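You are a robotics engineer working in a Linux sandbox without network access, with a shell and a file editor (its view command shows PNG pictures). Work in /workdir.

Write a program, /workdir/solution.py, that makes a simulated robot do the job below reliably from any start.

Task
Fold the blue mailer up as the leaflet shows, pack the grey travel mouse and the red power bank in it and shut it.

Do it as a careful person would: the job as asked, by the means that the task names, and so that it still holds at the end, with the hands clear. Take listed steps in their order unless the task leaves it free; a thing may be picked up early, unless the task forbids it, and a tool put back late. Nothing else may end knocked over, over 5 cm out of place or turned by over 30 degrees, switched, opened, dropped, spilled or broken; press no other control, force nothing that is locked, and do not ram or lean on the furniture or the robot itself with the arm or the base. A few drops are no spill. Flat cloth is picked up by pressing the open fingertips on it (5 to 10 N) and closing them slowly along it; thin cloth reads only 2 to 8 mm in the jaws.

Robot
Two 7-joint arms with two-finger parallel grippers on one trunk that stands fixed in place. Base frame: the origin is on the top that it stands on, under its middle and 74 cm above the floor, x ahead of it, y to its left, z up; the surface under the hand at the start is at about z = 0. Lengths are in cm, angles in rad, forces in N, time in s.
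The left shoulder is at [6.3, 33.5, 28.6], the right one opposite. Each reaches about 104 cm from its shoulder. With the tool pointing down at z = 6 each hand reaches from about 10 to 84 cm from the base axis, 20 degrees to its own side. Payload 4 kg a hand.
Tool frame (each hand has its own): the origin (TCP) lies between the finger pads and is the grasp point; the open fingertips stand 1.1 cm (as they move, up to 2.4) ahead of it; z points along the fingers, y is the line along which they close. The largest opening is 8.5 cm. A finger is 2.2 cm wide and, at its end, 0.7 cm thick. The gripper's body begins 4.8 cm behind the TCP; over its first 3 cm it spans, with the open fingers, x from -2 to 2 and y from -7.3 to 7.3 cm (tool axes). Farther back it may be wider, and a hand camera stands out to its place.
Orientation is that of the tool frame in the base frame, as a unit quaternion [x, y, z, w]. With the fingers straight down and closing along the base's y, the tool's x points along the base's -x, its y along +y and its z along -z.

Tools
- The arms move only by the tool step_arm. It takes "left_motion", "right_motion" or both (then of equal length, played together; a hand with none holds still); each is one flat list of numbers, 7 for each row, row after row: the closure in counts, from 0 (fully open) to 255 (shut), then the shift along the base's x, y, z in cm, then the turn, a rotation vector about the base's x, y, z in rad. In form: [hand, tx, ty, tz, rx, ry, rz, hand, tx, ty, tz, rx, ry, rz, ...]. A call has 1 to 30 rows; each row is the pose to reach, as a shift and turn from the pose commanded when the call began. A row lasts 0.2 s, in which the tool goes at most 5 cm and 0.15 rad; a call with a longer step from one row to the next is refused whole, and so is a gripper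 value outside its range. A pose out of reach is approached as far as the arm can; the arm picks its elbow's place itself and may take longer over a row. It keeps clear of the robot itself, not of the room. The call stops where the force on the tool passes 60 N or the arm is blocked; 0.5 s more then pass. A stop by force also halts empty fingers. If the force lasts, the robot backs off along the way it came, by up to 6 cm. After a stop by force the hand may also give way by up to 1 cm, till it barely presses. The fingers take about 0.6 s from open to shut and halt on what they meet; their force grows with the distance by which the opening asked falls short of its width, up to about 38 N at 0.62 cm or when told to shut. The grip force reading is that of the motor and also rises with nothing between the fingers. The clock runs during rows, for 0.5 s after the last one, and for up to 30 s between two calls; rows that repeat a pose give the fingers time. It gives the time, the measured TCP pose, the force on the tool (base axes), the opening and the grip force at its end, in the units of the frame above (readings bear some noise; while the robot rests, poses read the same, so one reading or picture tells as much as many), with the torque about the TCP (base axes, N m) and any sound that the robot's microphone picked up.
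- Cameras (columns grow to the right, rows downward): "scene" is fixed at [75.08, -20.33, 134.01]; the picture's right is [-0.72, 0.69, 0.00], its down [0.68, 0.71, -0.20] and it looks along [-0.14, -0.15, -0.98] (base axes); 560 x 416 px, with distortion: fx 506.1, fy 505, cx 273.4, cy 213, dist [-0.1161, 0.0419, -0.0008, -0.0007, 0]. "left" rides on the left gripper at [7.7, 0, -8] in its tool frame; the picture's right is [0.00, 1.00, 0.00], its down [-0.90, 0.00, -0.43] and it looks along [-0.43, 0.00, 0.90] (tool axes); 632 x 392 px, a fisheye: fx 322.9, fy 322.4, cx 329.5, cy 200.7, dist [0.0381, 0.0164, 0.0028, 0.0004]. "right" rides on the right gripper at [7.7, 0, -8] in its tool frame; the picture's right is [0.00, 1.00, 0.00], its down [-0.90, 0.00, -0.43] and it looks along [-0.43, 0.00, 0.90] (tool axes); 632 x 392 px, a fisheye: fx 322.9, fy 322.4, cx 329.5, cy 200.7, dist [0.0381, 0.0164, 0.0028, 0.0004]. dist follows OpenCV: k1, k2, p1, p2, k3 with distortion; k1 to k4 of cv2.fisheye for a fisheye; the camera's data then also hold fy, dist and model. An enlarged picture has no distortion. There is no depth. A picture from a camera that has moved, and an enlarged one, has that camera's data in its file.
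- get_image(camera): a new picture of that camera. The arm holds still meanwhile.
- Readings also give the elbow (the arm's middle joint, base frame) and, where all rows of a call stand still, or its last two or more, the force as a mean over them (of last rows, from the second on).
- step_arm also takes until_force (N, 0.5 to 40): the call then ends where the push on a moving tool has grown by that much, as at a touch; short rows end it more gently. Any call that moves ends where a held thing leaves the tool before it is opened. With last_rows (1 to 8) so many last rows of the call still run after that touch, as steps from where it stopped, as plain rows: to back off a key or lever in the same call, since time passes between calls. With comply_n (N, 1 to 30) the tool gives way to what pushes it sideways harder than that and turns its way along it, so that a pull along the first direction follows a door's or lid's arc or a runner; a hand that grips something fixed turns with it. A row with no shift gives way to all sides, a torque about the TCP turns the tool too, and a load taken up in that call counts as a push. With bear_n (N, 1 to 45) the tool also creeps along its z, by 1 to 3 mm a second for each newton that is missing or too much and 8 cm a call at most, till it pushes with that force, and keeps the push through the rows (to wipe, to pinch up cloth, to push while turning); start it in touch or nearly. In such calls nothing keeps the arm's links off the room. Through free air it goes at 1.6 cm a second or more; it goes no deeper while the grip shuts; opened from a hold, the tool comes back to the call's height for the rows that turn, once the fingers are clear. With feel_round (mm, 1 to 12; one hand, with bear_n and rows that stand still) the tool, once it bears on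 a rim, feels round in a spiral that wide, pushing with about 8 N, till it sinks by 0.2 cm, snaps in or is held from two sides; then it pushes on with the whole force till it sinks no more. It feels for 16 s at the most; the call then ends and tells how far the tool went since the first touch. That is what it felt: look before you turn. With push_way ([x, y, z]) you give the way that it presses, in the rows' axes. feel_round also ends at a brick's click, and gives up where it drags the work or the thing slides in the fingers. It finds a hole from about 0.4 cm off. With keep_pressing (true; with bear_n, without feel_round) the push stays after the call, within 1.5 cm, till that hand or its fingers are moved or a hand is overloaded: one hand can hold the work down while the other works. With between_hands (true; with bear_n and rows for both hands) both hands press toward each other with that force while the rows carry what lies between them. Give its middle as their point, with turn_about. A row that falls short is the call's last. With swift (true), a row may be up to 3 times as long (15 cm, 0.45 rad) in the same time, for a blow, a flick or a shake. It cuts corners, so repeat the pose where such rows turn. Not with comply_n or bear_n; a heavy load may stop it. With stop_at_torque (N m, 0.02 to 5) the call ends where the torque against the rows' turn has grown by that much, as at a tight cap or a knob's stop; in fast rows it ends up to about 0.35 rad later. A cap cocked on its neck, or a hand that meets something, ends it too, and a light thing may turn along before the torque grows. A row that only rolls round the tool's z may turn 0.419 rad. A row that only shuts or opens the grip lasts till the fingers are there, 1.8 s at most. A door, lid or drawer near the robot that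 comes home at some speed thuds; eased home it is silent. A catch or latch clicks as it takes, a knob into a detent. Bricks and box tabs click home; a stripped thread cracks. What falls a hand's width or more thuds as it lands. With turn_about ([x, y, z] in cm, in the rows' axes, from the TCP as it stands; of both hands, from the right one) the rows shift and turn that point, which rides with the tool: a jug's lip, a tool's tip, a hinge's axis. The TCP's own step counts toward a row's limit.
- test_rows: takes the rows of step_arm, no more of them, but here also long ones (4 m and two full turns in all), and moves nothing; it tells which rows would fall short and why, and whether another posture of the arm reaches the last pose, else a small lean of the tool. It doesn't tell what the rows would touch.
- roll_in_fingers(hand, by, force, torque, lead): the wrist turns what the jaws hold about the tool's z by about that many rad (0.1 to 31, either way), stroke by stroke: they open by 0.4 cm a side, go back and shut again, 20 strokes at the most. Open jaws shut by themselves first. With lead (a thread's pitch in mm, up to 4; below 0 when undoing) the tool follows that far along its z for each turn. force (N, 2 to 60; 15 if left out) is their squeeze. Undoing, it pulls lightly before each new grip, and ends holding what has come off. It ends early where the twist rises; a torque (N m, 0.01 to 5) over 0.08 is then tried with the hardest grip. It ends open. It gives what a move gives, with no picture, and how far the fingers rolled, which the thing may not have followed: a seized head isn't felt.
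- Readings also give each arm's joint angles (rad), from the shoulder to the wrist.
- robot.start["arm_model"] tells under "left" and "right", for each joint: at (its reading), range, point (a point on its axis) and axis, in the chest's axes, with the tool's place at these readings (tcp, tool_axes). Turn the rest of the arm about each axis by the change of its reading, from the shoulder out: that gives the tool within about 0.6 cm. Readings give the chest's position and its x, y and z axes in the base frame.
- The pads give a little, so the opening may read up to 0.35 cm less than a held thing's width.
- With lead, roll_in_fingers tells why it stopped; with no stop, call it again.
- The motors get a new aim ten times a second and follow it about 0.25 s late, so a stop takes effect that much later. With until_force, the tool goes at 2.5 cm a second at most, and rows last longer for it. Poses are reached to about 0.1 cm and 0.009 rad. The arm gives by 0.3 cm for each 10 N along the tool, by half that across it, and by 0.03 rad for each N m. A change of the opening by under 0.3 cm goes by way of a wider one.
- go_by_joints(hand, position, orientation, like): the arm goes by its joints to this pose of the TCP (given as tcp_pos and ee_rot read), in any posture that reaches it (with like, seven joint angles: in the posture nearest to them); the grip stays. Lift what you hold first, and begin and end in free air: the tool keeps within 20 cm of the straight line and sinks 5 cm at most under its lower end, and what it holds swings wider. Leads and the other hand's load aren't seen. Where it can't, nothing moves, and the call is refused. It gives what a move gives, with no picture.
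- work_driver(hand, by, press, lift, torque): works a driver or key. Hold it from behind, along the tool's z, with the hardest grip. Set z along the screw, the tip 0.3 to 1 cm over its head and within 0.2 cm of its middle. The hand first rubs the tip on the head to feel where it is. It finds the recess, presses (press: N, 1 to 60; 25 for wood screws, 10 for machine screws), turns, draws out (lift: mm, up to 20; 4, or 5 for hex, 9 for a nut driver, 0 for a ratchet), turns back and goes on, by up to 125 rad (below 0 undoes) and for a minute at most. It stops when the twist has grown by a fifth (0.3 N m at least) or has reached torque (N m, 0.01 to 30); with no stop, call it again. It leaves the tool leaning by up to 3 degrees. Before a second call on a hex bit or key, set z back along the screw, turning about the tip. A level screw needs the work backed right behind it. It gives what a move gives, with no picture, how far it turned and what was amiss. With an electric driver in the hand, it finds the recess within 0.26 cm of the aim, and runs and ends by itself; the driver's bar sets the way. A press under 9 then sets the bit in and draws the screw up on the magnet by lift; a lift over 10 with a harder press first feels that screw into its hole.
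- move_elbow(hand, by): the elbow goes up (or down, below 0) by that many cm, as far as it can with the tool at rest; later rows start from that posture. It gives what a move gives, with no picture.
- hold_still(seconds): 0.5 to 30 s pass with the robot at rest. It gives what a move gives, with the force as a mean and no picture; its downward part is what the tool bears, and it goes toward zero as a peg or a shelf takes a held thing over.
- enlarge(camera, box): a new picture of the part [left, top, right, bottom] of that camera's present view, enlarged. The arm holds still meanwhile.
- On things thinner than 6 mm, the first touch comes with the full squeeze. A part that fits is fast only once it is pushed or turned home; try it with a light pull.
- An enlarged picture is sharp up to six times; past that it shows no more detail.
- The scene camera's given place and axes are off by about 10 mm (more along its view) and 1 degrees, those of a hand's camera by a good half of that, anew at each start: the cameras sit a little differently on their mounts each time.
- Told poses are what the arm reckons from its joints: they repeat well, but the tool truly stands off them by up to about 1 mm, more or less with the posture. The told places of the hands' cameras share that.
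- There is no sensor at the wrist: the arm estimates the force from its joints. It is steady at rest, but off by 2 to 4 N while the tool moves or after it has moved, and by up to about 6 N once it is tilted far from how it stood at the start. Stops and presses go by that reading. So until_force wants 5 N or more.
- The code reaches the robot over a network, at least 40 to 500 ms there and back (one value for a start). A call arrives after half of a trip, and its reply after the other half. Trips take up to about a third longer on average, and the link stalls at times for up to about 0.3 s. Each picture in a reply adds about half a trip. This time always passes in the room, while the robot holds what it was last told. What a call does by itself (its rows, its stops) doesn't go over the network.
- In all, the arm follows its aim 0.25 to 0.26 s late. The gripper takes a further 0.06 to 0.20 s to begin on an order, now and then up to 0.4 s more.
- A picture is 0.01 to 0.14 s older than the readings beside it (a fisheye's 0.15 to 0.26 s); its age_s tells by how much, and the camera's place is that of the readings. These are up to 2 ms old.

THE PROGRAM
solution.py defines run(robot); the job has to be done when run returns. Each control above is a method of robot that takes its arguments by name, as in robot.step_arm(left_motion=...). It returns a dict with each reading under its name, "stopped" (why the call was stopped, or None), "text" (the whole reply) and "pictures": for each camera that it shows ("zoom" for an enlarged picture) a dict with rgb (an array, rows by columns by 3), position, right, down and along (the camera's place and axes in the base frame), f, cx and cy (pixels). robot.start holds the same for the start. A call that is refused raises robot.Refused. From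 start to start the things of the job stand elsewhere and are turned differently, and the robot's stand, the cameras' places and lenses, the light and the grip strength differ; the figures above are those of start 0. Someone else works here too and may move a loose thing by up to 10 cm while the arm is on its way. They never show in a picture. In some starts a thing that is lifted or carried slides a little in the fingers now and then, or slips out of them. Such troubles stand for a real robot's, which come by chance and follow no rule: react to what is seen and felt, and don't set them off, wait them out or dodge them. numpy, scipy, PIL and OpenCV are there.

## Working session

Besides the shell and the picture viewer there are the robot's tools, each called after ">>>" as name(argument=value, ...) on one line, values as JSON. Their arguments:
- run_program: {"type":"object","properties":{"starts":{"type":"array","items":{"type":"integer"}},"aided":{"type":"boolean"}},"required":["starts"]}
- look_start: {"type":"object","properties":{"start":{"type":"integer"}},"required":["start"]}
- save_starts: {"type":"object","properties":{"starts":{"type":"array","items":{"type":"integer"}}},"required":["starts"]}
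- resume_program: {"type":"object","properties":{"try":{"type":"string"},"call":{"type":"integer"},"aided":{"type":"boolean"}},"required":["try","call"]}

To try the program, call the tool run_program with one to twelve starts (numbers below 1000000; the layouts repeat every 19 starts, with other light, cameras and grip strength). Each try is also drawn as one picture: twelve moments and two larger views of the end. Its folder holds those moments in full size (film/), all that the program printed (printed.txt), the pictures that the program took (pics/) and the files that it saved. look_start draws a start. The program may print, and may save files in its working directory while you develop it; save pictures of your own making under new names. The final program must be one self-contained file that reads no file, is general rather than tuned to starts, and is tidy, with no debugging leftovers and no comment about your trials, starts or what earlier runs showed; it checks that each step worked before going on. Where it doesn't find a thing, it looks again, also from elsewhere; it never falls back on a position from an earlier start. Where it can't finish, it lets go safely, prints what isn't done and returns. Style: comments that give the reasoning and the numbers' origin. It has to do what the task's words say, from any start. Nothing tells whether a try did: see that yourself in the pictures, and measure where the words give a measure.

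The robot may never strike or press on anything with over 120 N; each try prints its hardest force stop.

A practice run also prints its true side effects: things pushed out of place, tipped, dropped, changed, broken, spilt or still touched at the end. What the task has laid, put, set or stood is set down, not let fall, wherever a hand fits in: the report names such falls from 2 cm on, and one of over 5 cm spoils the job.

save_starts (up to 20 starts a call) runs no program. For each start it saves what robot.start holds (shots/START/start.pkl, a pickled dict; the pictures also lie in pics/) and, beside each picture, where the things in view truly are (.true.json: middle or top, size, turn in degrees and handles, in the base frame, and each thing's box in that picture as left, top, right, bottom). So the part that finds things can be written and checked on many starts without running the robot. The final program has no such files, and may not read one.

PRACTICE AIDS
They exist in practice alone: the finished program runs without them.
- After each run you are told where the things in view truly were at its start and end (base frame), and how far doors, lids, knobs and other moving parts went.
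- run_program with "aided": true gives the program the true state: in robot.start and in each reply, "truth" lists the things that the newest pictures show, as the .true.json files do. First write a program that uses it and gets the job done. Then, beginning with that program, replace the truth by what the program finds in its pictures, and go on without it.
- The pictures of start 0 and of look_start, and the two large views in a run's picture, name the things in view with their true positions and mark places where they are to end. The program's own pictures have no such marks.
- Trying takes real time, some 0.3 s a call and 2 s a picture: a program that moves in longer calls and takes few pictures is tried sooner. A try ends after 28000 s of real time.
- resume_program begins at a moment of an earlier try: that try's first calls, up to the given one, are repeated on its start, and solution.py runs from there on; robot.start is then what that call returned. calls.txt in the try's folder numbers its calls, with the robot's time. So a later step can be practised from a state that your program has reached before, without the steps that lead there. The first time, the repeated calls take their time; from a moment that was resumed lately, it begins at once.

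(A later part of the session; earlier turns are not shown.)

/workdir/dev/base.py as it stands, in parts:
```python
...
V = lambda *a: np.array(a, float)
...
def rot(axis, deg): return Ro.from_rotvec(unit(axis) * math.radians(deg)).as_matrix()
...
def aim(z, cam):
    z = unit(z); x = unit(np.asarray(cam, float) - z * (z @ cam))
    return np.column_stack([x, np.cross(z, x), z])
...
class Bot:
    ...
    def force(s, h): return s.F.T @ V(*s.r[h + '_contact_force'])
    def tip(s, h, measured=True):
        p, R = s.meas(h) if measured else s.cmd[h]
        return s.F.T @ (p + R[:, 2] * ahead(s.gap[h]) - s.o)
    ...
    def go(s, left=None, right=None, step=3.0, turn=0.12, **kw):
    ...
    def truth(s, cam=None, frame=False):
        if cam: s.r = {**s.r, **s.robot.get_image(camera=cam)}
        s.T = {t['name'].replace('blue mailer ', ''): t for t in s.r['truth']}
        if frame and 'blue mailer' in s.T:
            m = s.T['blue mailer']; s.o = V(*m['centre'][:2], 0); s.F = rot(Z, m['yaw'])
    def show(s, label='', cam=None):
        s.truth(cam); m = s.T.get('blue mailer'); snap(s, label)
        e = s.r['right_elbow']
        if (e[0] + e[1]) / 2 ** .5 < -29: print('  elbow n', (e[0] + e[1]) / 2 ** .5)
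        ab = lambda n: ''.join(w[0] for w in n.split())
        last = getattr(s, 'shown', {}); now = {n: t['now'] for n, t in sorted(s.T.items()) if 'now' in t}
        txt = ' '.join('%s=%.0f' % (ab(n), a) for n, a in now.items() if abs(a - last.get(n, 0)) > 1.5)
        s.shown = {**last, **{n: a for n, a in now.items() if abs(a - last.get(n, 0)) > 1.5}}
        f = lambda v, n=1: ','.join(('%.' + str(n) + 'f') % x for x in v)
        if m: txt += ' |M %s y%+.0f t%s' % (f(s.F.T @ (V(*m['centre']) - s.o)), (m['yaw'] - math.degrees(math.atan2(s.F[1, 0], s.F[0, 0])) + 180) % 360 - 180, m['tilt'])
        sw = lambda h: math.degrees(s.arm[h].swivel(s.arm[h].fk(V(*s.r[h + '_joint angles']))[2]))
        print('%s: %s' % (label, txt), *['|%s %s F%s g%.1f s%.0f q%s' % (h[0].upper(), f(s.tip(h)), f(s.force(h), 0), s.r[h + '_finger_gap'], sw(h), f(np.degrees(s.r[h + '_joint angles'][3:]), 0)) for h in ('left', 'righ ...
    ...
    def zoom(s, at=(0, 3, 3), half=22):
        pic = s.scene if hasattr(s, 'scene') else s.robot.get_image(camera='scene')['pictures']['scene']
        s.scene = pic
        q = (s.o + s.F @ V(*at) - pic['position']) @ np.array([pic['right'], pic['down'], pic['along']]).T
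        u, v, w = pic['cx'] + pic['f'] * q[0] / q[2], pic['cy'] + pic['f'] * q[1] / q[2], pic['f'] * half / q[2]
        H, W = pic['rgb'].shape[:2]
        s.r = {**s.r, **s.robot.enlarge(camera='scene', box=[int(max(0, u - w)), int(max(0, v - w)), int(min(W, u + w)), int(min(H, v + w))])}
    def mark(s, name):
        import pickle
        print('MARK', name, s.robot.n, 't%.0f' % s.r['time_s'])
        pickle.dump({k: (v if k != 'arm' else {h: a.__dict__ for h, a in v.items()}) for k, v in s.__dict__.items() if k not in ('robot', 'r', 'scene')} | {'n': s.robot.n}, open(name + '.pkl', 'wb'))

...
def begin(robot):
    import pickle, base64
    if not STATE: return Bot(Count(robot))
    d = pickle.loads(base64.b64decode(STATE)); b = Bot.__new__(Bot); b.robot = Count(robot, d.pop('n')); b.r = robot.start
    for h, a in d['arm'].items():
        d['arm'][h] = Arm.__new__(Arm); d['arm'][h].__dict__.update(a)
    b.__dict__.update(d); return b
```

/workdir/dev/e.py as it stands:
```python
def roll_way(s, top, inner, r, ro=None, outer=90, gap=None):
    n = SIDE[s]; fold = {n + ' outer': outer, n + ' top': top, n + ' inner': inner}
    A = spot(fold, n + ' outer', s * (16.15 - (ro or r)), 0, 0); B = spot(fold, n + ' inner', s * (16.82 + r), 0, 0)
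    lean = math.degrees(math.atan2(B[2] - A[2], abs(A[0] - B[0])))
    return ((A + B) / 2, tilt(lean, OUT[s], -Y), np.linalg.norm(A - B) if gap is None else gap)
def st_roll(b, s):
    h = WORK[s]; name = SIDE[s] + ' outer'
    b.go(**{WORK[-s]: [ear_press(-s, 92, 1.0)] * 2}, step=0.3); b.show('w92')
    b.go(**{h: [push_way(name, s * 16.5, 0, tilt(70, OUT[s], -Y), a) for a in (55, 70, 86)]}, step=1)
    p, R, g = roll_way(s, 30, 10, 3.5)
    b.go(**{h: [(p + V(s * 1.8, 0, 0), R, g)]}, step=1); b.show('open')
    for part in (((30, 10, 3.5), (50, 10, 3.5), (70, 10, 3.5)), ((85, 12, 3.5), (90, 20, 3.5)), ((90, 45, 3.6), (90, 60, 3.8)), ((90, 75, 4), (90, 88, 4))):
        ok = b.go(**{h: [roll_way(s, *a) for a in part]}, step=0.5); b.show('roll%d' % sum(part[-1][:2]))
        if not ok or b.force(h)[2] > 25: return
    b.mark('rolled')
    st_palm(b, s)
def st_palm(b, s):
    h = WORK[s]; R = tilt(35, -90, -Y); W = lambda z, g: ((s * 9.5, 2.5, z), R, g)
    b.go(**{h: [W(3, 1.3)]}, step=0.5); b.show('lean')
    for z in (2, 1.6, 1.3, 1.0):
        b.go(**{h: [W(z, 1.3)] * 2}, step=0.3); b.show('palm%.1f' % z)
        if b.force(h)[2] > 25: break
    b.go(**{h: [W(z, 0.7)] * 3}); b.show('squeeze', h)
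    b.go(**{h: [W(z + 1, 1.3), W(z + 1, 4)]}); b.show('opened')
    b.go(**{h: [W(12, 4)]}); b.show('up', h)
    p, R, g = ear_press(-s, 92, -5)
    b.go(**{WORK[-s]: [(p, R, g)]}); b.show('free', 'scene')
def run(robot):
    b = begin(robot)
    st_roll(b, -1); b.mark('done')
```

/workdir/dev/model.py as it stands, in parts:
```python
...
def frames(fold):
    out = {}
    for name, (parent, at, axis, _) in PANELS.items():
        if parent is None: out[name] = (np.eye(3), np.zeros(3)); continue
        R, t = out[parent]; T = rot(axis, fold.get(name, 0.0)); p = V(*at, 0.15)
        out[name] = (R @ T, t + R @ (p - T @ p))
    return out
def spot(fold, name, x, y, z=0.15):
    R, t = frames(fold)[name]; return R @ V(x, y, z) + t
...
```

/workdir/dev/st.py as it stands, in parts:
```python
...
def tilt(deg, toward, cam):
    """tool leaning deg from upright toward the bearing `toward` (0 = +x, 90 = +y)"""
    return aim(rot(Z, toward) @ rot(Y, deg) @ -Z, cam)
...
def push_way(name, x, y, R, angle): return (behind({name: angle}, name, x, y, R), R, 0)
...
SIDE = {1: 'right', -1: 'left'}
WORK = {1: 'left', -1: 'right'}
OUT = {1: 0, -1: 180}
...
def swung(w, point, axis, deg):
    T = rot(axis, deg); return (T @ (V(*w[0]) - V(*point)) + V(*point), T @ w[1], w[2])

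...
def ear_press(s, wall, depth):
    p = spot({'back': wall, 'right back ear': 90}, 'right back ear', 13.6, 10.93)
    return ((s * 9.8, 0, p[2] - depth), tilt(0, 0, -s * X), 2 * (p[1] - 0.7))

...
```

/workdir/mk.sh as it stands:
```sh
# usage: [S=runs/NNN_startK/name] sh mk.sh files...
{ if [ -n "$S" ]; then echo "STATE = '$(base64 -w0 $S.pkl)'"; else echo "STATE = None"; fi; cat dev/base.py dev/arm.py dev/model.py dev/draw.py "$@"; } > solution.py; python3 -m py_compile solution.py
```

>>> resume_program(try="027_start17", call=98, aided=true)

```text
start 17: the program ran to its end; ended at 245 s after 19 calls; force stops 0; side effects: none; picture: runs/035_start17/film.png
truly, at the start (base frame, cm): blue mailer middle [49.7, -31.3, 0.2], turned 147.0 degrees; grey travel mouse middle [61.4, -70.6, 1.1], turned 25.0 degrees; blue mailer inside top [49.4, -31.7, 0.3], turned 147.0 degrees; red power bank middle [27.0, -33.6, 0.9], turned 0.0 degrees; leaflet middle [36.2, -74.2, 13.3], turned 137.0 degrees; blue mailer right front ear middle [44.3, -17.3, 0.2], turned to -0.0 degrees (shut 90.0, open 0.0); blue mailer left lid wing middle [49.2, -52.5, 0.2], turned to 0.0 degrees (shut 90.0, open 0.0); blue mailer front wall middle [54.6, -23.8, 0.2], turned to 0.0 degrees (shut 90.0, open 0.0); blue mailer tuck flap middle [35.3, -53.6, 0.2], turned to -0.0 degrees (shut 90.0, open 0.0); blue mailer lid middle [39.9, -46.4, 0.2], turned to -0.0 degrees (shut 90.0, open 0.0); blue mailer left back ear middle [55.0, -45.4, 0.2], turned to 0.0 degrees (shut 90.0, open 0.0); blue mailer right outer wall middle [38.7, -24.3, 0.2], turned to -0.0 degrees (shut 90.0, open 0.0); blue mailer right wall top middle [35.8, -22.4, 0.2], turned to 0.0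 degrees (shut 90.0, open 0.0); blue mailer right inner wall middle [32.9, -20.6, 0.2], turned to 0.0 degrees (shut 90.0, open 0.0); blue mailer back wall middle [44.8, -39.0, 0.2], turned to -0.0 degrees (shut 90.0, open 0.0); blue mailer left front ear middle [64.7, -30.4, 0.2], turned to -0.0 degrees (shut 90.0, open 0.0)
truly, at the end (base frame, cm): blue mailer middle [45.5, -21.4, 0.2], turned 92.0 degrees; grey travel mouse middle [61.4, -70.6, 1.1], turned 25.0 degrees; blue mailer inside top [45.1, -21.4, 0.3], turned 92.0 degrees; blue mailer left inner wall middle [45.9, -32.1, 6.8], turned to 63.6 degrees (shut 90.0, open 0.0); blue mailer right front ear middle [49.2, -11.2, 3.7], turned to 78.7 degrees (shut 90.0, open 0.0); blue mailer left wall top middle [46.1, -35.1, 5.4], turned to 45.5 degrees (shut 90.0, open 0.0); blue mailer left lid wing middle [36.8, -32.8, 11.8], turned to -0.1 degrees (shut 90.0, open 0.0); blue mailer right lid wing middle [35.8, -10.7, 11.8], turned to -1.5 degrees (shut 90.0, open 0.0); blue mailer right back ear middle [40.9, -11.6, 3.7], turned to 79.2 degrees (shut 90.0, open 0.0); blue mailer left front ear middle [50.0, -31.1, 3.7], turned to 80.9 degrees (shut 90.0, open 0.0); blue mailer left back ear middle [41.7, -31.3, 3.7], turned to 84.2 degrees (shut 90.0, open 0.0); blue mailer left outer wall middle [46.0, -33.2, 2.6], turned to 51.3 degrees (shut 90.0, open 0.0); blue mailer right outer wall middle [44.9, -8.4, 0.2], turned to 0.4 degrees (shut 90.0, open 0.0); blue mailer lid middle [36.4, -21.7, 11.8], turned to -1.0 degrees (shut 90.0, open 0.0); blue mailer right wall top middle [44.8, -4.9, 0.2], turned to 1.0 degrees (shut 90.0, open 0.0); blue mailer front wall middle [52.1, -21.1, 3.2], turned to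 76.4 degrees (shut 90.0, open 0.0)
truly, parts that move: blue mailer right front ear turns from 90 (shut) to 0 (open) degrees: -0 at the start, -0 to 85.9 on the way, 78.7 at the end; blue mailer left lid wing turns from 90 (shut) to 0 (open) degrees: 0 at the start, -0.1 to 0 on the way, -0.1 at the end; blue mailer front wall turns from 90 (shut) to 0 (open) degrees: 0 at the start, 0 to 92.3 on the way, 76.4 at the end; blue mailer tuck flap turns from 90 (shut) to 0 (open) degrees: -0 at the start, -0 to -0 on the way, -0 at the end; blue mailer lid turns from 90 (shut) to 0 (open) degrees: -0 at the start, -4 to -0 on the way, -1 at the end; blue mailer left back ear turns from 90 (shut) to 0 (open) degrees: 0 at the start, 0 to 90 on the way, 84.2 at the end; blue mailer right outer wall turns from 90 (shut) to 0 (open) degrees: -0 at the start, -0 to 0.8 on the way, 0.4 at the end; blue mailer right wall top turns from 90 (shut) to 0 (open) degrees: 0 at the start, 0 to 1.1 on the way, 1 at the end
  elbow n -30.12274887854693
w92: rfe=85 |M 0.0,0.0,0.2 y+0 t0 |L 9.6,-0.4,4.8 F-0,-2,13 g1.9 s-2 q72,-4,57,40
  elbow n -29.196438995192544
open: lbe=90 lfe=90 liw=6 low=90 lwt=7 |M 0.0,0.0,0.2 y+0 t1 |R -10.5,0.1,6.4 F-4,1,0 g7.4 s-46 q87,-11,69,38
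roll80: bw=91 liw=12 lwt=65 |M 0.0,0.0,0.2 y+0 t0 |R -7.8,0.1,5.3 F-2,1,2 g6.1 s-37 q100,-8,50,30
roll110: liw=38 lwt=72 |M 0.0,0.0,0.2 y+0 t0 |R -7.9,0.1,4.3 F-1,1,4 g4.8 s-27 q107,-4,41,21
roll150: liw=63 lwt=85 |M 0.0,0.0,0.2 y+0 t0 |R -8.5,0.1,3.0 F1,0,3 g2.9 s-15 q111,4,34,4
roll178: liw=75 lwt=89 |M 0.0,0.0,0.2 y+0 t0 |R -9.0,0.0,2.8 F7,2,8 g1.9 s-8 q112,10,32,-8
MARK rolled 105 t232
lean: liw=106 lwt=70 rbe=83 rfe=82 rlw=-2 |M -0.1,0.8,0.2 y-3 t0 |R -9.5,2.6,3.0 F0,1,3 g1.4 s-9 q77,8,82,-5
palm2.0:  |M -0.1,0.8,0.2 y-3 t0 |R -9.5,2.5,2.1 F-0,2,6 g1.4 s-9 q77,8,81,-5
palm1.6:  |M -0.1,0.8,0.2 y-3 t0 |R -9.5,2.5,1.8 F-0,1,6 g1.4 s-9 q77,7,80,-5
palm1.3:  |M -0.1,0.8,0.2 y-3 t0 |R -9.5,2.5,1.6 F-0,1,8 g1.4 s-9 q77,7,80,-5
palm1.0:  |M -0.1,0.8,0.2 y-3 t0
squeeze: liw=111 |M -0.1,0.8,0.2 y-3 t0 |R -9.6,2.4,1.4 F-1,4,13 g1.1 s-9 q78,7,80,-5
opened: liw=94 low=88 lwt=67 |M -0.1,0.8,0.2 y-3 t0 |R -9.4,2.6,2.0 F0,2,1 g4.1 s-9 q77,7,81,-5
up: liw=69 low=77 lwt=50 l=-4 |M -0.2,0.7,0.2 y-3 t0 |R -9.5,2.5,12.0 F0,2,1 g4.1 s-10 q74,7,92,-5
free: fw=76 lbe=84 lfe=81 liw=64 low=51 lwt=46 l=-1 rbe=79 rfe=79 |M -0.2,0.8,0.2 y-3 t0 |L 9.8,-0.0,10.0 F-2,0,-0 g1.8 s-2 q69,-3,64,39
MARK done 117 t245
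```

```bash
cd /workdir
cat >> dev/base.py <<'E'
def peek(b, cam, at, half):
    pic = b.robot.get_image(camera=cam)['pictures'][cam]
    q = (b.o + b.F @ V(*at) - pic['position']) @ np.array([pic['right'], pic['down'], pic['along']]).T
    r = math.hypot(q[0], q[1]); k = math.atan2(r, q[2]) / r if cam != 'scene' else 1 / q[2]
    u, v, w = pic['cx'] + pic['f'] * q[0] * k, pic['cy'] + pic['f'] * q[1] * k, pic['f'] * half / np.linalg.norm(q)
    H, W = pic['rgb'].shape[:2]
    b.robot.enlarge(camera=cam, box=[int(max(0, u - w * 1.4)), int(max(0, v - w)), int(min(W, u + w * 1.4)), int(min(H, v + w))])
E
python3 - <<'E'
s=open('dev/e.py').read()
a=s.index('def st_roll')
s=s[:a]+'''def st_palm(b, s):
    h = WORK[s]; R = tilt(35, -90, -Y); W = lambda z, g, dx=0: ((s * (9.5 - dx), 2.5, z), R, g)
    peek(b, 'left', (9.1, -3, 0.3), 2.5); peek(b, 'right', (-8.5, -3, 0.3), 2.5)
    b.go(**{h: [roll_way(s, 90, 50, 4)] * 2}, step=0.5); b.show('back')
    b.go(**{h: [((s * 8.5, 2.5, 3), R, 3.3)]}, step=0.5); b.show('lean')
    b.go(**{h: [W(3, 2.3, 0.6), W(3, 1.6, 0.25)]}, step=0.3); b.show('g1.6')
    b.go(**{h: [W(0.9, 1.6, 0.25)] * 2}, step=0.3); b.show('palm')
    for g in (1.25, 0.9, 0.55):
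        b.go(**{h: [W(0.9, g, (g - 1) / 2 + 0.05)] * 3}); b.show('g%.1f' % g)
    peek(b, 'right', (-9, -3, 0.3), 2.5)
    b.go(**{h: [W(0.9, 1.3)] * 3}); b.show('eased')
    b.go(**{h: [W(2, 1.3), W(2, 4)]}); b.show('opened')
    b.go(**{h: [W(12, 4)]}); b.show('up')
def run(robot):
    b = begin(robot)
    st_palm(b, -1); b.mark('done')
'''
open('dev/e.py','w').write(s)
E
sed -i "s/txt = ' '.join('%s=%.0f'/txt = ' '.join('%s=%.0f'/" dev/base.py
S=runs/035_start17/rolled sh mk.sh dev/st.py dev/e.py
```

```text
(no output)
```

>>> resume_program(try="035_start17", call=105, aided=true)

```text
start 17: the program ran to its end; ended at 249 s after 16 calls; force stops 0; side effects: lost box right front ear is still touched; lost box right back ear is still touched; lost box lid is still touched; lost box right dust is still touched; picture: runs/036_start17/film.png
truly, at the start (base frame, cm): blue mailer middle [49.7, -31.3, 0.2], turned 147.0 degrees; grey travel mouse middle [61.4, -70.6, 1.1], turned 25.0 degrees; blue mailer inside top [49.4, -31.7, 0.3], turned 147.0 degrees; red power bank middle [27.0, -33.6, 0.9], turned 0.0 degrees; leaflet middle [36.2, -74.2, 13.3], turned 137.0 degrees; blue mailer right front ear middle [44.3, -17.3, 0.2], turned to -0.0 degrees (shut 90.0, open 0.0); blue mailer left lid wing middle [49.2, -52.5, 0.2], turned to 0.0 degrees (shut 90.0, open 0.0); blue mailer front wall middle [54.6, -23.8, 0.2], turned to 0.0 degrees (shut 90.0, open 0.0); blue mailer tuck flap middle [35.3, -53.6, 0.2], turned to -0.0 degrees (shut 90.0, open 0.0); blue mailer lid middle [39.9, -46.4, 0.2], turned to -0.0 degrees (shut 90.0, open 0.0); blue mailer left back ear middle [55.0, -45.4, 0.2], turned to 0.0 degrees (shut 90.0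, open 0.0); blue mailer right outer wall middle [38.7, -24.3, 0.2], turned to -0.0 degrees (shut 90.0, open 0.0); blue mailer right wall top middle [35.8, -22.4, 0.2], turned to 0.0 degrees (shut 90.0, open 0.0); blue mailer right inner wall middle [32.9, -20.6, 0.2], turned to 0.0 degrees (shut 90.0, open 0.0); blue mailer back wall middle [44.8, -39.0, 0.2], turned to -0.0 degrees (shut 90.0, open 0.0); blue mailer left front ear middle [64.7, -30.4, 0.2], turned to -0.0 degrees (shut 90.0, open 0.0)
truly, at the end (base frame, cm): blue mailer middle [46.2, -21.1, 0.2], turned 95.0 degrees; grey travel mouse middle [61.4, -70.6, 1.1], turned 25.0 degrees; blue mailer inside top [45.8, -21.2, 0.4], turned 95.0 degrees; blue mailer right front ear middle [48.5, -11.2, 3.1], turned to 85.2 degrees (shut 90.0, open 0.0); blue mailer right back ear middle [42.2, -11.7, 3.1], turned to 85.2 degrees (shut 90.0, open 0.0); blue mailer left lid wing middle [41.0, -32.5, 12.4], turned to 0.0 degrees (shut 90.0, open 0.0); blue mailer left wall top middle [47.1, -32.2, 6.7], turned to 50.8 degrees (shut 90.0, open 0.0); blue mailer right outer wall middle [45.1, -8.2, 0.2], turned to 0.7 degrees (shut 90.0, open 0.0); blue mailer left inner wall middle [46.8, -29.0, 6.2], turned to 67.0 degrees (shut 90.0, open 0.0); blue mailer right lid wing middle [39.2, -10.6, 12.2], turned to 0.0 degrees (shut 90.0, open 0.0); blue mailer right wall top middle [44.8, -4.7, 0.2], turned to 0.9 degrees (shut 90.0, open 0.0); blue mailer left outer wall middle [47.1, -31.7, 3.4], turned to 76.0 degrees (shut 90.0, open 0.0); blue mailer lid middle [40.1, -21.6, 12.3], turned to -5.7 degrees (shut 90.0, open 0.0); blue mailer left front ear middle [50.1, -30.4, 3.2], turned to 89.1 degrees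 (shut 90.0, open 0.0); blue mailer front wall middle [51.9, -20.6, 3.4], turned to 91.9 degrees (shut 90.0, open 0.0); blue mailer back wall middle [40.4, -21.6, 3.4], turned to 91.9 degrees (shut 90.0, open 0.0)
truly, parts that move: blue mailer right front ear turns from 90 (shut) to 0 (open) degrees: -0 at the start, -0 to 86 on the way, 85.2 at the end; blue mailer left lid wing turns from 90 (shut) to 0 (open) degrees: 0 at the start, 0 to 0 on the way, 0 at the end; blue mailer front wall turns from 90 (shut) to 0 (open) degrees: 0 at the start, 0 to 92.3 on the way, 91.9 at the end; blue mailer tuck flap turns from 90 (shut) to 0 (open) degrees: -0 at the start, -0 to -0 on the way, -0 at the end; blue mailer lid turns from 90 (shut) to 0 (open) degrees: -0 at the start, -5.7 to -0 on the way, -5.7 at the end; blue mailer left back ear turns from 90 (shut) to 0 (open) degrees: 0 at the start, 0 to 90 on the way, 89.1 at the end; blue mailer right outer wall turns from 90 (shut) to 0 (open) degrees: -0 at the start, -0 to 0.8 on the way, 0.7 at the end; blue mailer right wall top turns from 90 (shut) to 0 (open) degrees: 0 at the start, 0 to 1.1 on the way, 0.9 at the end
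back: liw=55 low=89 lwt=85 |M 0.0,0.0,0.2 y+0 t0 |R -8.2,0.1,3.0 F0,1,-0 g3.6 s-18 q110,1,34,9
lean: liw=68 lwt=82 |M 0.0,0.1,0.2 y+0 t0 |R -8.4,2.5,3.0 F-0,1,2 g3.4 s-11 q77,9,82,-8
g1.6: liw=84 |M 0.0,0.1,0.2 y+0 t0 |R -9.0,2.5,3.0 F2,2,3 g1.9 s-12 q77,9,82,-6
palm: liw=95 lwt=76 |M 0.0,0.1,0.2 y+0 t0 |R -9.1,2.3,1.6 F1,2,19 g1.8 s-13 q76,10,81,-7
g1.2: liw=104 lwt=71 |M 0.0,0.1,0.2 y+0 t0 |R -9.2,2.3,1.5 F2,1,16 g1.5 s-13 q76,10,81,-7
g0.9: liw=110 lwt=69 |M 0.0,0.1,0.2 y+0 t0 |R -9.4,2.3,1.5 F0,1,12 g1.0 s-12 q77,10,80,-7
g0.6:  |M 0.0,0.1,0.2 y+0 t0
eased: liw=108 |M 0.0,0.1,0.2 y+0 t0 |R -9.4,2.3,1.4 F1,2,13 g1.4 s-12 q77,10,80,-7
opened: liw=94 |M 0.0,0.1,0.2 y+0 t0 |R -9.4,2.5,2.0 F1,2,1 g4.0 s-12 q77,10,81,-7
up: liw=67 low=76 lwt=51 l=-6 |M 0.0,0.1,0.2 y+0 t1 |R -9.4,2.6,12.1 F1,2,0 g4.0 s-12 q75,8,92,-6
MARK done 121 t249
```

```bash
cd /workdir && ls runs/036_start17/pics; python3 -c "
import cv2,glob,numpy as np
fs=sorted(glob.glob('runs/036_start17/pics/*zoom.png'))
ims=[cv2.resize(cv2.imread(f),(630,450)) for f in fs]
ims=[np.clip(255*(i/255.)**0.6,0,255).astype(np.uint8) for i in ims]
ims.append(cv2.resize(cv2.imread(sorted(glob.glob('runs/036_start17/pics/*right.png'))[-1]),(630,450)))
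cv2.imwrite('pics/s.png',np.vstack([np.hstack(ims[:2]),np.hstack(ims[2:4])]))"
```

```text
143_left.json
143_left.png
145_zoom.json
145_zoom.png
146_right.json
146_right.png
147_zoom.json
147_zoom.png
156_right.json
156_right.png
157_zoom.json
157_zoom.png
```

View /workdir/pics/s.png

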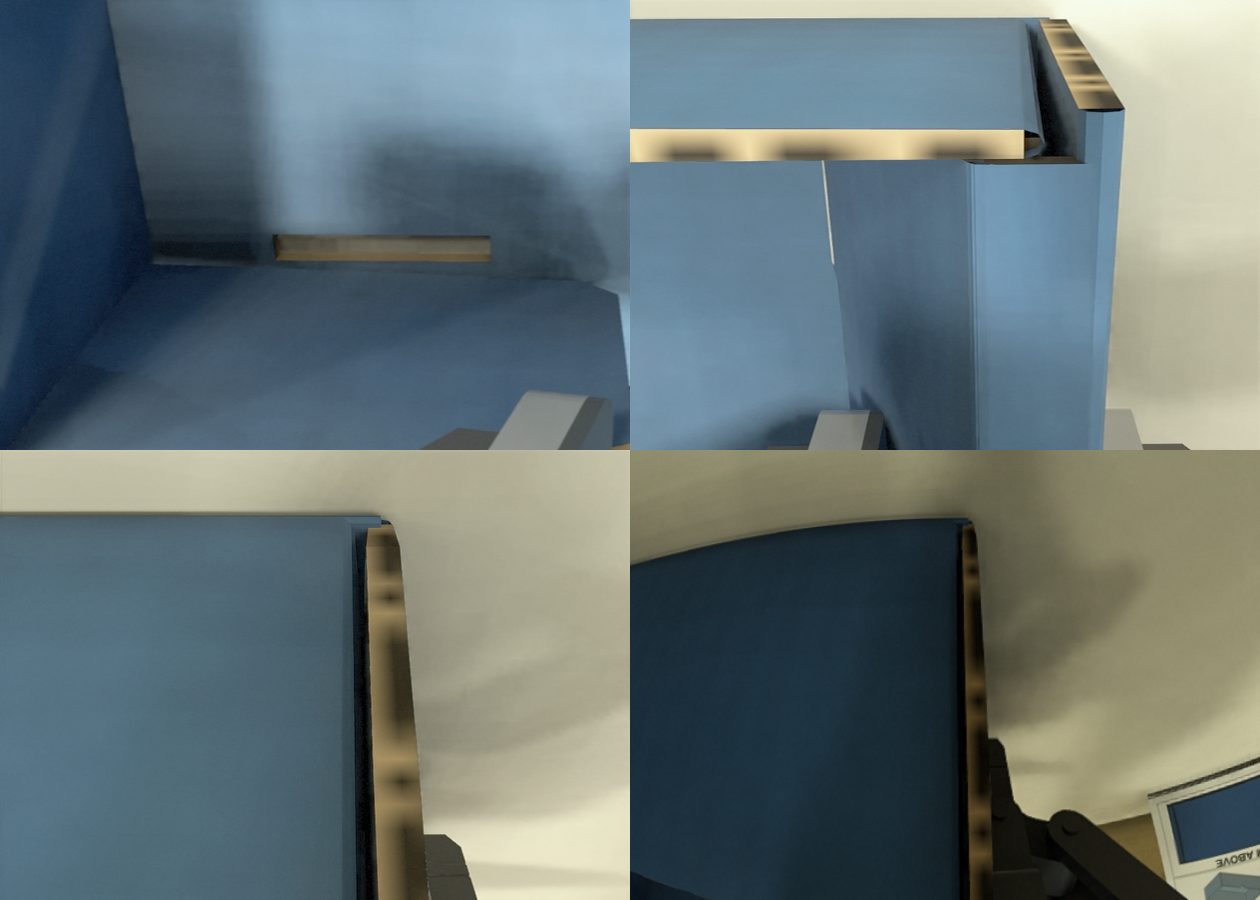

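```bash
cd /workdir && python3 - <<'E'
s=open('dev/e.py').read()
a=s.index('def st_palm')
s=s[:a]+'''def fine(b, s, label):
    b.show(label); n = SIDE[s]; f = b.fold_true; h = WORK[s]
    print('     ', [f[n + k] for k in (' outer', ' top', ' inner')], 'tab', np.round(spot(f, n + ' inner', s * 23.22, 0), 2)[[0, 2]], 'grip', b.r[h + '_grasp_force'], b.r[h + '_finger_gap'])
def st_palm(b, s):
    h = WORK[s]; R = tilt(35, -90, -Y); W = lambda z, g, dx=0: ((s * (9.5 - dx), 2.5, z), R, g)
    b.go(**{h: [roll_way(s, 90, 50, 4)] * 2}, step=0.5)
    b.go(**{h: [((s * 8.5, 2.5, 3), R, 3.3)]}, step=0.5)
    b.go(**{h: [W(3.3, 2.3, 0.6), W(3.5, 1.3, 0.1), W(3.5, 0), W(3.5, 0), W(3.5, 0)]}, step=0.3); fine(b, s, 'shut')
    for z in (2.5, 1.8, 1.2, 0.6, 0.2):
        b.go(**{h: [W(z, 0)] * 2}, step=0.3); fine(b, s, 'z%.1f' % z)
        if b.force(h)[2] > 42: break
    b.go(**{h: [W(z, 1.3)] * 3}); fine(b, s, 'eased')
    b.go(**{h: [W(2.5, 1.3), W(2.5, 4)]}); fine(b, s, 'opened')
    b.go(**{h: [W(12, 4)]}); b.show('up')
def run(robot):
    b = begin(robot)
    st_palm(b, -1); b.mark('done')
'''
open('dev/e.py','w').write(s)
E
S=runs/035_start17/rolled sh mk.sh dev/st.py dev/e.py
```

```text
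(no output)
```

>>> resume_program(try="035_start17", call=105, aided=true)

```text
start 17: the program ran to its end; ended at 250 s after 11 calls; force stops 0; side effects: lost box right front ear is still touched; lost box right back ear is still touched; lost box lid is still touched; lost box right dust is still touched; picture: runs/037_start17/film.png
truly, at the start (base frame, cm): blue mailer middle [49.7, -31.3, 0.2], turned 147.0 degrees; grey travel mouse middle [61.4, -70.6, 1.1], turned 25.0 degrees; blue mailer inside top [49.4, -31.7, 0.3], turned 147.0 degrees; red power bank middle [27.0, -33.6, 0.9], turned 0.0 degrees; leaflet middle [36.2, -74.2, 13.3], turned 137.0 degrees; blue mailer right front ear middle [44.3, -17.3, 0.2], turned to -0.0 degrees (shut 90.0, open 0.0); blue mailer left lid wing middle [49.2, -52.5, 0.2], turned to 0.0 degrees (shut 90.0, open 0.0); blue mailer front wall middle [54.6, -23.8, 0.2], turned to 0.0 degrees (shut 90.0, open 0.0); blue mailer tuck flap middle [35.3, -53.6, 0.2], turned to -0.0 degrees (shut 90.0, open 0.0); blue mailer lid middle [39.9, -46.4, 0.2], turned to -0.0 degrees (shut 90.0, open 0.0); blue mailer left back ear middle [55.0, -45.4, 0.2], turned to 0.0 degrees (shut 90.0, open 0.0); blue mailer right outer wall middle [38.7, -24.3, 0.2], turned to -0.0 degrees (shut 90.0, open 0.0); blue mailer right wall top middle [35.8, -22.4, 0.2], turned to 0.0 degrees (shut 90.0, open 0.0); blue mailer right inner wall middle [32.9, -20.6, 0.2], turned to 0.0 degrees (shut 90.0, open 0.0); blue mailer back wall middle [44.8, -39.0, 0.2], turned to -0.0 degrees (shut 90.0, open 0.0); blue mailer left front ear middle [64.7, -30.4, 0.2], turned to -0.0 degrees (shut 90.0, open 0.0)
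truly, at the end (base frame, cm): blue mailer middle [46.1, -21.2, 0.2], turned 95.0 degrees; grey travel mouse middle [61.4, -70.6, 1.1], turned 25.0 degrees; blue mailer inside top [45.7, -21.2, 0.3], turned 95.0 degrees; blue mailer right front ear middle [48.5, -11.2, 3.1], turned to 84.6 degrees (shut 90.0, open 0.0); blue mailer right back ear middle [42.1, -11.7, 3.1], turned to 84.4 degrees (shut 90.0, open 0.0); blue mailer left lid wing middle [41.0, -32.6, 12.3], turned to 0.0 degrees (shut 90.0, open 0.0); blue mailer left wall top middle [46.9, -30.6, 6.5], turned to 80.4 degrees (shut 90.0, open 0.0); blue mailer right outer wall middle [45.1, -8.2, 0.2], turned to 0.8 degrees (shut 90.0, open 0.0); blue mailer right lid wing middle [39.1, -10.7, 12.3], turned to 0.0 degrees (shut 90.0, open 0.0); blue mailer right wall top middle [44.8, -4.7, 0.2], turned to 1.0 degrees (shut 90.0, open 0.0); blue mailer left inner wall middle [46.9, -30.3, 3.5], turned to 98.9 degrees (shut 90.0, open 0.0); blue mailer left outer wall middle [47.0, -31.0, 3.4], turned to 89.9 degrees (shut 90.0, open 0.0); blue mailer lid middle [40.1, -21.6, 12.2], turned to -4.5 degrees (shut 90.0, open 0.0); blue mailer left front ear middle [50.1, -30.4, 3.1], turned to 89.6 degrees (shut 90.0, open 0.0); blue mailer front wall middle [52.0, -20.7, 3.3], turned to 91.2 degrees (shut 90.0, open 0.0); blue mailer back wall middle [40.3, -21.6, 3.3], turned to 91.2 degrees (shut 90.0, open 0.0)
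truly, parts that move: blue mailer right front ear turns from 90 (shut) to 0 (open) degrees: -0 at the start, -0 to 85.9 on the way, 84.6 at the end; blue mailer left lid wing turns from 90 (shut) to 0 (open) degrees: 0 at the start, 0 to 0 on the way, 0 at the end; blue mailer front wall turns from 90 (shut) to 0 (open) degrees: 0 at the start, 0 to 91.2 on the way, 91.2 at the end; blue mailer tuck flap turns from 90 (shut) to 0 (open) degrees: -0 at the start, -0 to -0 on the way, -0 at the end; blue mailer lid turns from 90 (shut) to 0 (open) degrees: -0 at the start, -4.5 to -0 on the way, -4.5 at the end; blue mailer left back ear turns from 90 (shut) to 0 (open) degrees: 0 at the start, 0 to 0 on the way, 0 at the end; blue mailer right outer wall turns from 90 (shut) to 0 (open) degrees: -0 at the start, -0 to 1 on the way, 0.8 at the end; blue mailer right wall top turns from 90 (shut) to 0 (open) degrees: 0 at the start, 0 to 1.1 on the way, 1 at the end
shut: liw=110 lwt=70 |M -0.1,0.2,0.2 y+0 t1 |R -9.5,2.6,3.4 F-0,1,0 g1.0 s-11 q77,9,83,-7
      [90.0, 70.0, 110.1] tab [-9.22  0.29] grip 33.2 0.97
z2.5:  |M -0.1,0.2,0.2 y+0 t0 |R -9.5,2.6,3.2 F-2,4,19 g0.9 s-11 q77,9,82,-6
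      [90.0, 70.5, 109.6] tab [-9.22  0.28] grip 32.8 0.94
z1.8:  |M -0.1,0.2,0.2 y+0 t0
      [90.1, 71.4, 108.7] tab [-9.22  0.27] grip 32.9 0.94
z1.2: liw=101 lwt=79 |M -0.1,0.2,0.2 y+0 t0 |R -9.5,2.5,2.8 F-2,7,38 g1.0 s-12 q76,10,83,-7
      [90.1, 79.3, 101.1] tab [-9.23  0.18] grip 34.2 0.97
  >> heard: click, click
z0.6:  |M -0.1,0.2,0.2 y+0 t0 |R -9.5,2.4,2.3 F-1,6,38 g1.0 s-12 q76,10,83,-7
      [90.1, 80.0, 100.4] tab [-9.22  0.18] grip 33.7 0.97
z0.2:  |M -0.1,0.1,0.2 y+0 t0 |R -9.5,2.4,1.9 F-1,7,38 g1.0 s-12 q76,10,82,-7
      [90.1, 80.3, 100.1] tab [-9.22  0.17] grip 33.1 0.97
eased: liw=99 |M -0.1,0.2,0.2 y+0 t0 |R -9.5,2.4,1.9 F0,2,2 g1.3 s-12 q76,10,83,-7
      [90.0, 80.4, 98.9] tab [-9.1   0.17] grip 0.0 1.33
opened:  |M -0.1,0.2,0.2 y+0 t0 |R -9.5,2.5,2.5 F-0,2,1 g4.0 s-12 q77,10,81,-7
      [89.9, 80.4, 98.9] tab [-9.1   0.17] grip 0.0 4.02
up: l=-4 |M -0.1,0.2,0.2 y+0 t0 |R -9.5,2.6,12.0 F-1,1,0 g4.1 s-12 q75,8,92,-6
MARK done 116 t250
```

```bash
cd /workdir
cat > dev/e.py <<'E'
def roll_way(s, top, inner, r, ro=None, outer=90, gap=None):
    n = SIDE[s]; fold = {n + ' outer': outer, n + ' top': top, n + ' inner': inner}
    A = spot(fold, n + ' outer', s * (16.15 - (ro or r)), 0, 0); B = spot(fold, n + ' inner', s * (16.82 + r), 0, 0)
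    lean = math.degrees(math.atan2(B[2] - A[2], abs(A[0] - B[0])))
    return ((A + B) / 2, tilt(lean, OUT[s], -Y), np.linalg.norm(A - B) if gap is None else gap)
def fine(b, s, label):
    b.show(label); n = SIDE[s]; f = b.fold_true; h = WORK[s]
    print('     ', [f.get(n + k) for k in (' outer', ' top', ' inner')], 'tab', np.round(spot(f, n + ' inner', s * 23.22, 0), 2)[[0, 2]])
def wall_grip(s, angle, depth=2.8):
    R, t = frames({'front': angle})['front']
    return spot({'front': angle}, 'front', s * 3.5, -12.05 + depth), aim(R @ rot(Z, s * 25) @ Y, R @ (-s * X))
def pinch(b, s):
    h = WORK[s]; p, R = b.grip = wall_grip(s, b.fold_true['front'])
    b.go(**{h: [(p - 10 * R[:, 2], R, 4)]})
    b.go(**{h: [(p, R, 4), (p, R, 0), (p, R, 0)]}); b.show('pinch')
def unpinch(b, s):
    h = WORK[s]; p, R = b.grip
    b.go(**{h: [(p, R, 0), (p, R, 4), (p, R, 4), (p - 10 * R[:, 2], R, 4), (V(s * 20, -5, 20), tilt(30, OUT[s], -s * X), 4)]}); b.show('let go', 'scene'); b.truth(frame=True)
def st_outer(b, s):
    h, k = WORK[s], WORK[-s]; R = tilt(50, OUT[s], -Y); name = SIDE[s] + ' outer'
    b.go(**{h: [((s * 26, 0, 16), R, 0), ((s * 26, 0, 1.2), R, 0)]})
    pinch(b, -s); p, Rg = b.grip
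    b.go(**{k: [swung((*b.grip, 0), (-s * 9.84, 0, 0), Y, -s * 3), swung((p + 0.7 * Z, Rg, 0), (-s * 9.84, 0, 0), Y, -s * 6)]}, step=1); b.show('lifted', 'scene')
    b.go(**{h: [((s * 20.8, 0, 1.2), R, 0)]}, step=1.5); b.show('under')
    b.go(**{k: [(p - 0.5 * Z, Rg, 0)]}, step=0.7); b.show('down')
    b.go(**{h: [push_way(name, s * x, 0, tilt(l, OUT[s], -Y), a) for a, x, l in ((20, 20, 53), (30, 18, 60), (45, 17, 70), (65, 16.5, 70), (92, 16, 70))]}, step=1); b.show('raise')
    b.go(**{h: [push_way(name, s * 16, 0, tilt(70, OUT[s], -Y), a) for a in (75, 55, 40)]}, step=1.5); b.show('backed')
    unpinch(b, -s)
def st_stand(b, s):
    k = WORK[s]; p, Rv, g = ear_press(s, 62, -3)
    b.go(**{k: [(p + 8 * Z, Rv, g), (p, Rv, g), ear_press(s, 62, -0.6)]}, step=2)
    p, Rv, g = ear_press(s, 62, -0.6)
    b.go(**{k: [(p, Rv, g)] * 6}, bear_n=10); b.show('on ears')
    b.go(**{k: [ear_press(s, w, d) for w, d in ((70, 0.3), (78, 0.3), (85, 0.4), (92, 0.6), (92, 0.6))]}, step=0.5); b.show('stood')
    b.go(**{k: [(b.tip(k, False), Rv, b.gap[k])] * 6}, bear_n=20, keep_pressing=True); b.show('pressed', 'scene')
def st_roll(b, s):
    h = WORK[s]; name = SIDE[s] + ' outer'
    b.go(**{h: [push_way(name, s * 16, 0, tilt(70, OUT[s], -Y), a) for a in (40, 55, 70, 86)]}, step=1)
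    p, R, g = roll_way(s, 30, 10, 3.5)
    b.go(**{h: [(p + V(s * 1.8, 0, 0), R, g)]}, step=1); b.show('open')
    for part in (((30, 10, 3.5), (50, 10, 3.5), (70, 10, 3.5)), ((75, 20, 3.7), (75, 40, 3.9), (75, 60, 4)), ((72, 80, 3.7), (68, 100, 3.3), (66, 112, 3.1))):
        ok = b.go(**{h: [roll_way(s, *a) for a in part]}, step=0.5); fine(b, s, 'roll%d' % sum(part[-1][:2]))
        if not ok or b.force(h)[2] > 25: return
    R = tilt(0, 0, -Y); W = lambda z, g: ((s * 9.5, 0, z), R, g)
    b.go(**{h: [W(3.3, 0)] * 4}); fine(b, s, 'shut')
    b.go(**{h: [W(1.1, 0)]}, step=0.3); fine(b, s, 'drag')
    b.go(**{h: [W(1.6, 0), W(1.6, 2.5), W(1.6, 2.5), W(8, 2.5)]}); fine(b, s, 'off')
    b.go(**{h: [W(8, 0), W(8, 0), W(7, 0)]})
    b.go(**{h: [W(5.8, 0)]}, step=0.3); fine(b, s, 'home')
    b.go(**{h: [W(8, 0), W(8, 2.5), W(8, 2.5), W(3, 2.5), W(3, 0), W(3, 0)]}); fine(b, s, 'held')
def run(robot):
    b = begin(robot)
    b.go(right=[((-5, -0.5, 14), tilt(28, 180, X), 4)])
    st_outer(b, 1); b.mark('outer1'); st_outer(b, -1); b.mark('outer2')
    st_stand(b, 1); b.mark('stood'); st_roll(b, -1); b.mark('rolled1')
    R = tilt(70, 0, -Y); p, Rv, g = ear_press(1, 92, -12)
    b.go(left=[(p, Rv, g)]); b.go(left=[((22, 0, 19), tilt(45, 0, -Y), 0), ((24, 0, 10), R, 0), ((21, 0, 4.5), R, 0)]); b.show('round', 'scene')
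    st_roll(b, 1); b.mark('rolled2')
E
S=runs/025_start17/ears2 sh mk.sh dev/st.py dev/e.py
```

```text
(no output)
```

>>> resume_program(try="025_start17", call=77, aided=true)

```text
start 17: the program ran to its end; ended at 267 s after 45 calls; force stops 0; side effects: lost box is still touched; lost box front is still touched; lost box right front ear is still touched; lost box right back ear is still touched; lost box lid is still touched; picture: runs/038_start17/film.png
truly, at the start (base frame, cm): blue mailer middle [49.7, -31.3, 0.2], turned 147.0 degrees; grey travel mouse middle [61.4, -70.6, 1.1], turned 25.0 degrees; blue mailer inside top [49.4, -31.7, 0.3], turned 147.0 degrees; red power bank middle [27.0, -33.6, 0.9], turned 0.0 degrees; leaflet middle [36.2, -74.2, 13.3], turned 137.0 degrees; blue mailer right front ear middle [44.3, -17.3, 0.2], turned to -0.0 degrees (shut 90.0, open 0.0); blue mailer left lid wing middle [49.2, -52.5, 0.2], turned to 0.0 degrees (shut 90.0, open 0.0); blue mailer front wall middle [54.6, -23.8, 0.2], turned to 0.0 degrees (shut 90.0, open 0.0); blue mailer tuck flap middle [35.3, -53.6, 0.2], turned to -0.0 degrees (shut 90.0, open 0.0); blue mailer lid middle [39.9, -46.4, 0.2], turned to -0.0 degrees (shut 90.0, open 0.0); blue mailer left back ear middle [55.0, -45.4, 0.2], turned to 0.0 degrees (shut 90.0, open 0.0); blue mailer right outer wall middle [38.7, -24.3, 0.2], turned to -0.0 degrees (shut 90.0, open 0.0); blue mailer right wall top middle [35.8, -22.4, 0.2], turned to 0.0 degrees (shut 90.0, open 0.0); blue mailer right inner wall middle [32.9, -20.6, 0.2], turned to 0.0 degrees (shut 90.0, open 0.0); blue mailer back wall middle [44.8, -39.0, 0.2], turned to -0.0 degrees (shut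 90.0, open 0.0); blue mailer left front ear middle [64.7, -30.4, 0.2], turned to -0.0 degrees (shut 90.0, open 0.0)
truly, at the end (base frame, cm): blue mailer middle [59.7, -24.6, 5.3], turned 156.0 degrees; grey travel mouse middle [61.4, -70.6, 1.1], turned 25.0 degrees; blue mailer inside top [59.6, -24.9, 5.1], turned 156.0 degrees; red power bank middle [16.4, -31.9, 0.9], turned 20.0 degrees; blue mailer right front ear middle [50.6, -21.3, 9.2], turned to 90.1 degrees (shut 90.0, open 0.0); blue mailer right outer wall middle [47.7, -20.8, 5.8], turned to 32.2 degrees (shut 90.0, open 0.0); blue mailer right lid wing middle [44.5, -31.4, 7.5], turned to 1.2 degrees (shut 90.0, open 0.0); blue mailer right back ear middle [49.2, -24.9, 3.8], turned to 89.0 degrees (shut 90.0, open 0.0); blue mailer right wall top middle [44.3, -21.0, 6.7], turned to 0.8 degrees (shut 90.0, open 0.0); blue mailer lid middle [54.5, -35.9, 7.8], turned to 20.4 degrees (shut 90.0, open 0.0); blue mailer right inner wall middle [41.0, -21.0, 7.5], turned to -4.8 degrees (shut 90.0, open 0.0); blue mailer front wall middle [59.7, -24.1, 11.9], turned to 92.3 degrees (shut 90.0, open 0.0); blue mailer tuck flap middle [52.1, -40.9, 14.3], turned to 0.3 degrees (shut 90.0, open 0.0); blue mailer back wall middle [57.4, -30.1, 1.9], turned to 86.4 degrees (shut 90.0, open 0.0); blue mailer left lid wing middle [64.6, -40.4, 8.2], turned to -0.0 degrees (shut 90.0, open 0.0); blue mailer left front ear middle [68.3, -29.2, 9.9], turned to 80.5 degrees (shut 90.0, open 0.0)
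truly, parts that move: blue mailer right front ear turns from 90 (shut) to 0 (open) degrees: -0 at the start, -0 to 90.1 on the way, 90.1 at the end; blue mailer left lid wing turns from 90 (shut) to 0 (open) degrees: 0 at the start, 0 to 0 on the way, -0 at the end; blue mailer front wall turns from 90 (shut) to 0 (open) degrees: 0 at the start, 0 to 92.4 on the way, 92.3 at the end; blue mailer tuck flap turns from 90 (shut) to 0 (open) degrees: -0 at the start, -0 to 0.4 on the way, 0.3 at the end; blue mailer lid turns from 90 (shut) to 0 (open) degrees: -0 at the start, -0.6 to 20.4 on the way, 20.4 at the end; blue mailer left back ear turns from 90 (shut) to 0 (open) degrees: 0 at the start, 0 to 84.1 on the way, 83.8 at the end; blue mailer right outer wall turns from 90 (shut) to 0 (open) degrees: -0 at the start, -0 to 89.4 on the way, 32.2 at the end; blue mailer right wall top turns from 90 (shut) to 0 (open) degrees: 0 at the start, 0 to 6.6 on the way, 0.8 at the end
hing, up to 51 N
  STOP stopped in row 2 (right hand): the arm was blocked (upper arm on something outside); the commanded pose is now the measured one
  elbow n -32.816825714867676
open: bw=66 |M -0.1,-0.5,5.2 y+0 t58 |R -6.8,-3.2,3.7 F-3,0,-0 g2.1 s-46 q83,-9,73,41
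  >> the right upper arm leant on something, up to 59 N
  STOP stopped in row 3 (right hand): the arm was blocked (upper arm on something outside); the commanded pose is now the measured one
  elbow n -32.6046936805117
roll80: bw=64 fw=89 rfe=84 row=33 |M -1.0,-0.2,6.7 y-2 t62 |L 9.7,-0.2,6.3 F5,2,5 g6.7 s6 q39,3,75,67 |R -5.4,-2.5,4.7 F2,6,22 g7.0 s-46 q85,-10,72,40
      [0.4, 0.9, 1.0] tab [-23.21   0.47]
MARK rolled1 108 t237
  elbow n -32.541054070204915
round: bw=61 fw=66 l=-0 |M 21.2,-10.7,2.0 y+97 t14 |L 20.9,0.0,4.7 F2,-4,2 g6.7 s26 q58,-46,72,40 |R -5.3,-2.4,4.6 F5,7,20 g7.1 s-46 q85,-10,71,40
  elbow n -32.541054070204915
open: bw=67 |M 10.2,-10.5,2.3 y+96 t19 |L 10.4,0.1,6.6 F4,-4,1 g7.4 s28 q63,-50,61,38
  elbow n -32.541054070204915
roll80: bw=80 fw=79 |M 9.1,-10.5,3.2 y+99 t27 |L 7.9,-0.0,5.4 F2,-5,1 g6.8 s15 q64,-42,53,21
      [33.3, 0.8, -4.7] tab [21.24  7.13]
  elbow n -32.541054070204915
roll135: bw=88 fw=91 l=3 row=14 |M 8.4,-10.7,4.5 y+96 t36 |L 7.4,-0.1,4.6 F-1,0,12 g6.7 s0 q57,-27,58,-2
      [13.9, 0.8, -4.7] tab [22.92  2.95]
  elbow n -32.541054070204915
roll178:  |M 9.7,-10.9,5.1 y+95 t42 |L 8.8,-0.4,5.0 F-3,-3,13 g6.7 s-3 q54,-23,61,-6
      [13.4, 0.8, -4.7] tab [22.94  2.83]
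  elbow n -32.541054070204915
shut: l=18 |M 9.0,-11.0,6.2 y+94 t55 |L 8.3,-0.6,5.9 F-3,-0,21 g6.7 s-11 q42,-15,72,-18
      [13.3, 0.8, -4.7] tab [22.94  2.81]
  STOP stopped in row 8 (left hand): the arm was blocked; the commanded pose is now the measured one
  elbow n -32.44205912083879
drag: rbe=86 rfe=88 row=28 |M 9.0,-11.5,5.8 y+92 t54 |L 8.6,-1.4,5.8 F2,-1,2 g6.7 s-10 q44,-15,69,-17 |R -5.4,-2.5,4.6 F-2,1,3 g7.3 s-46 q85,-10,71,40
      [28.0, 0.8, -4.7] tab [21.84  6.05]
  elbow n -32.526911934581186
off: l=16 rbe=84 row=30 |M 10.1,-10.2,7.6 y+93 t59 |L 9.4,0.1,7.8 F1,-0,-1 g6.7 s-11 q35,-13,81,-21
      [29.8, 0.8, -4.8] tab [21.65  6.41]
  elbow n -32.45620125646253
home: l=19 |M 10.1,-10.3,5.9 y+93 t58 |L 9.4,0.0,6.0 F1,1,6 g6.7 s-11 q37,-13,78,-21
      [29.8, 0.8, -4.8] tab [21.65  6.41]
  elbow n -32.54812513801678
held: rbe=89 rfe=90 row=32 |M 9.9,-10.7,5.3 y+91 t57 |L 9.5,-0.8,5.8 F8,3,38 g6.8 s-10 q39,-13,75,-20
      [32.2, 0.8, -4.8] tab [21.38  6.9 ]
MARK rolled2 122 t267
```

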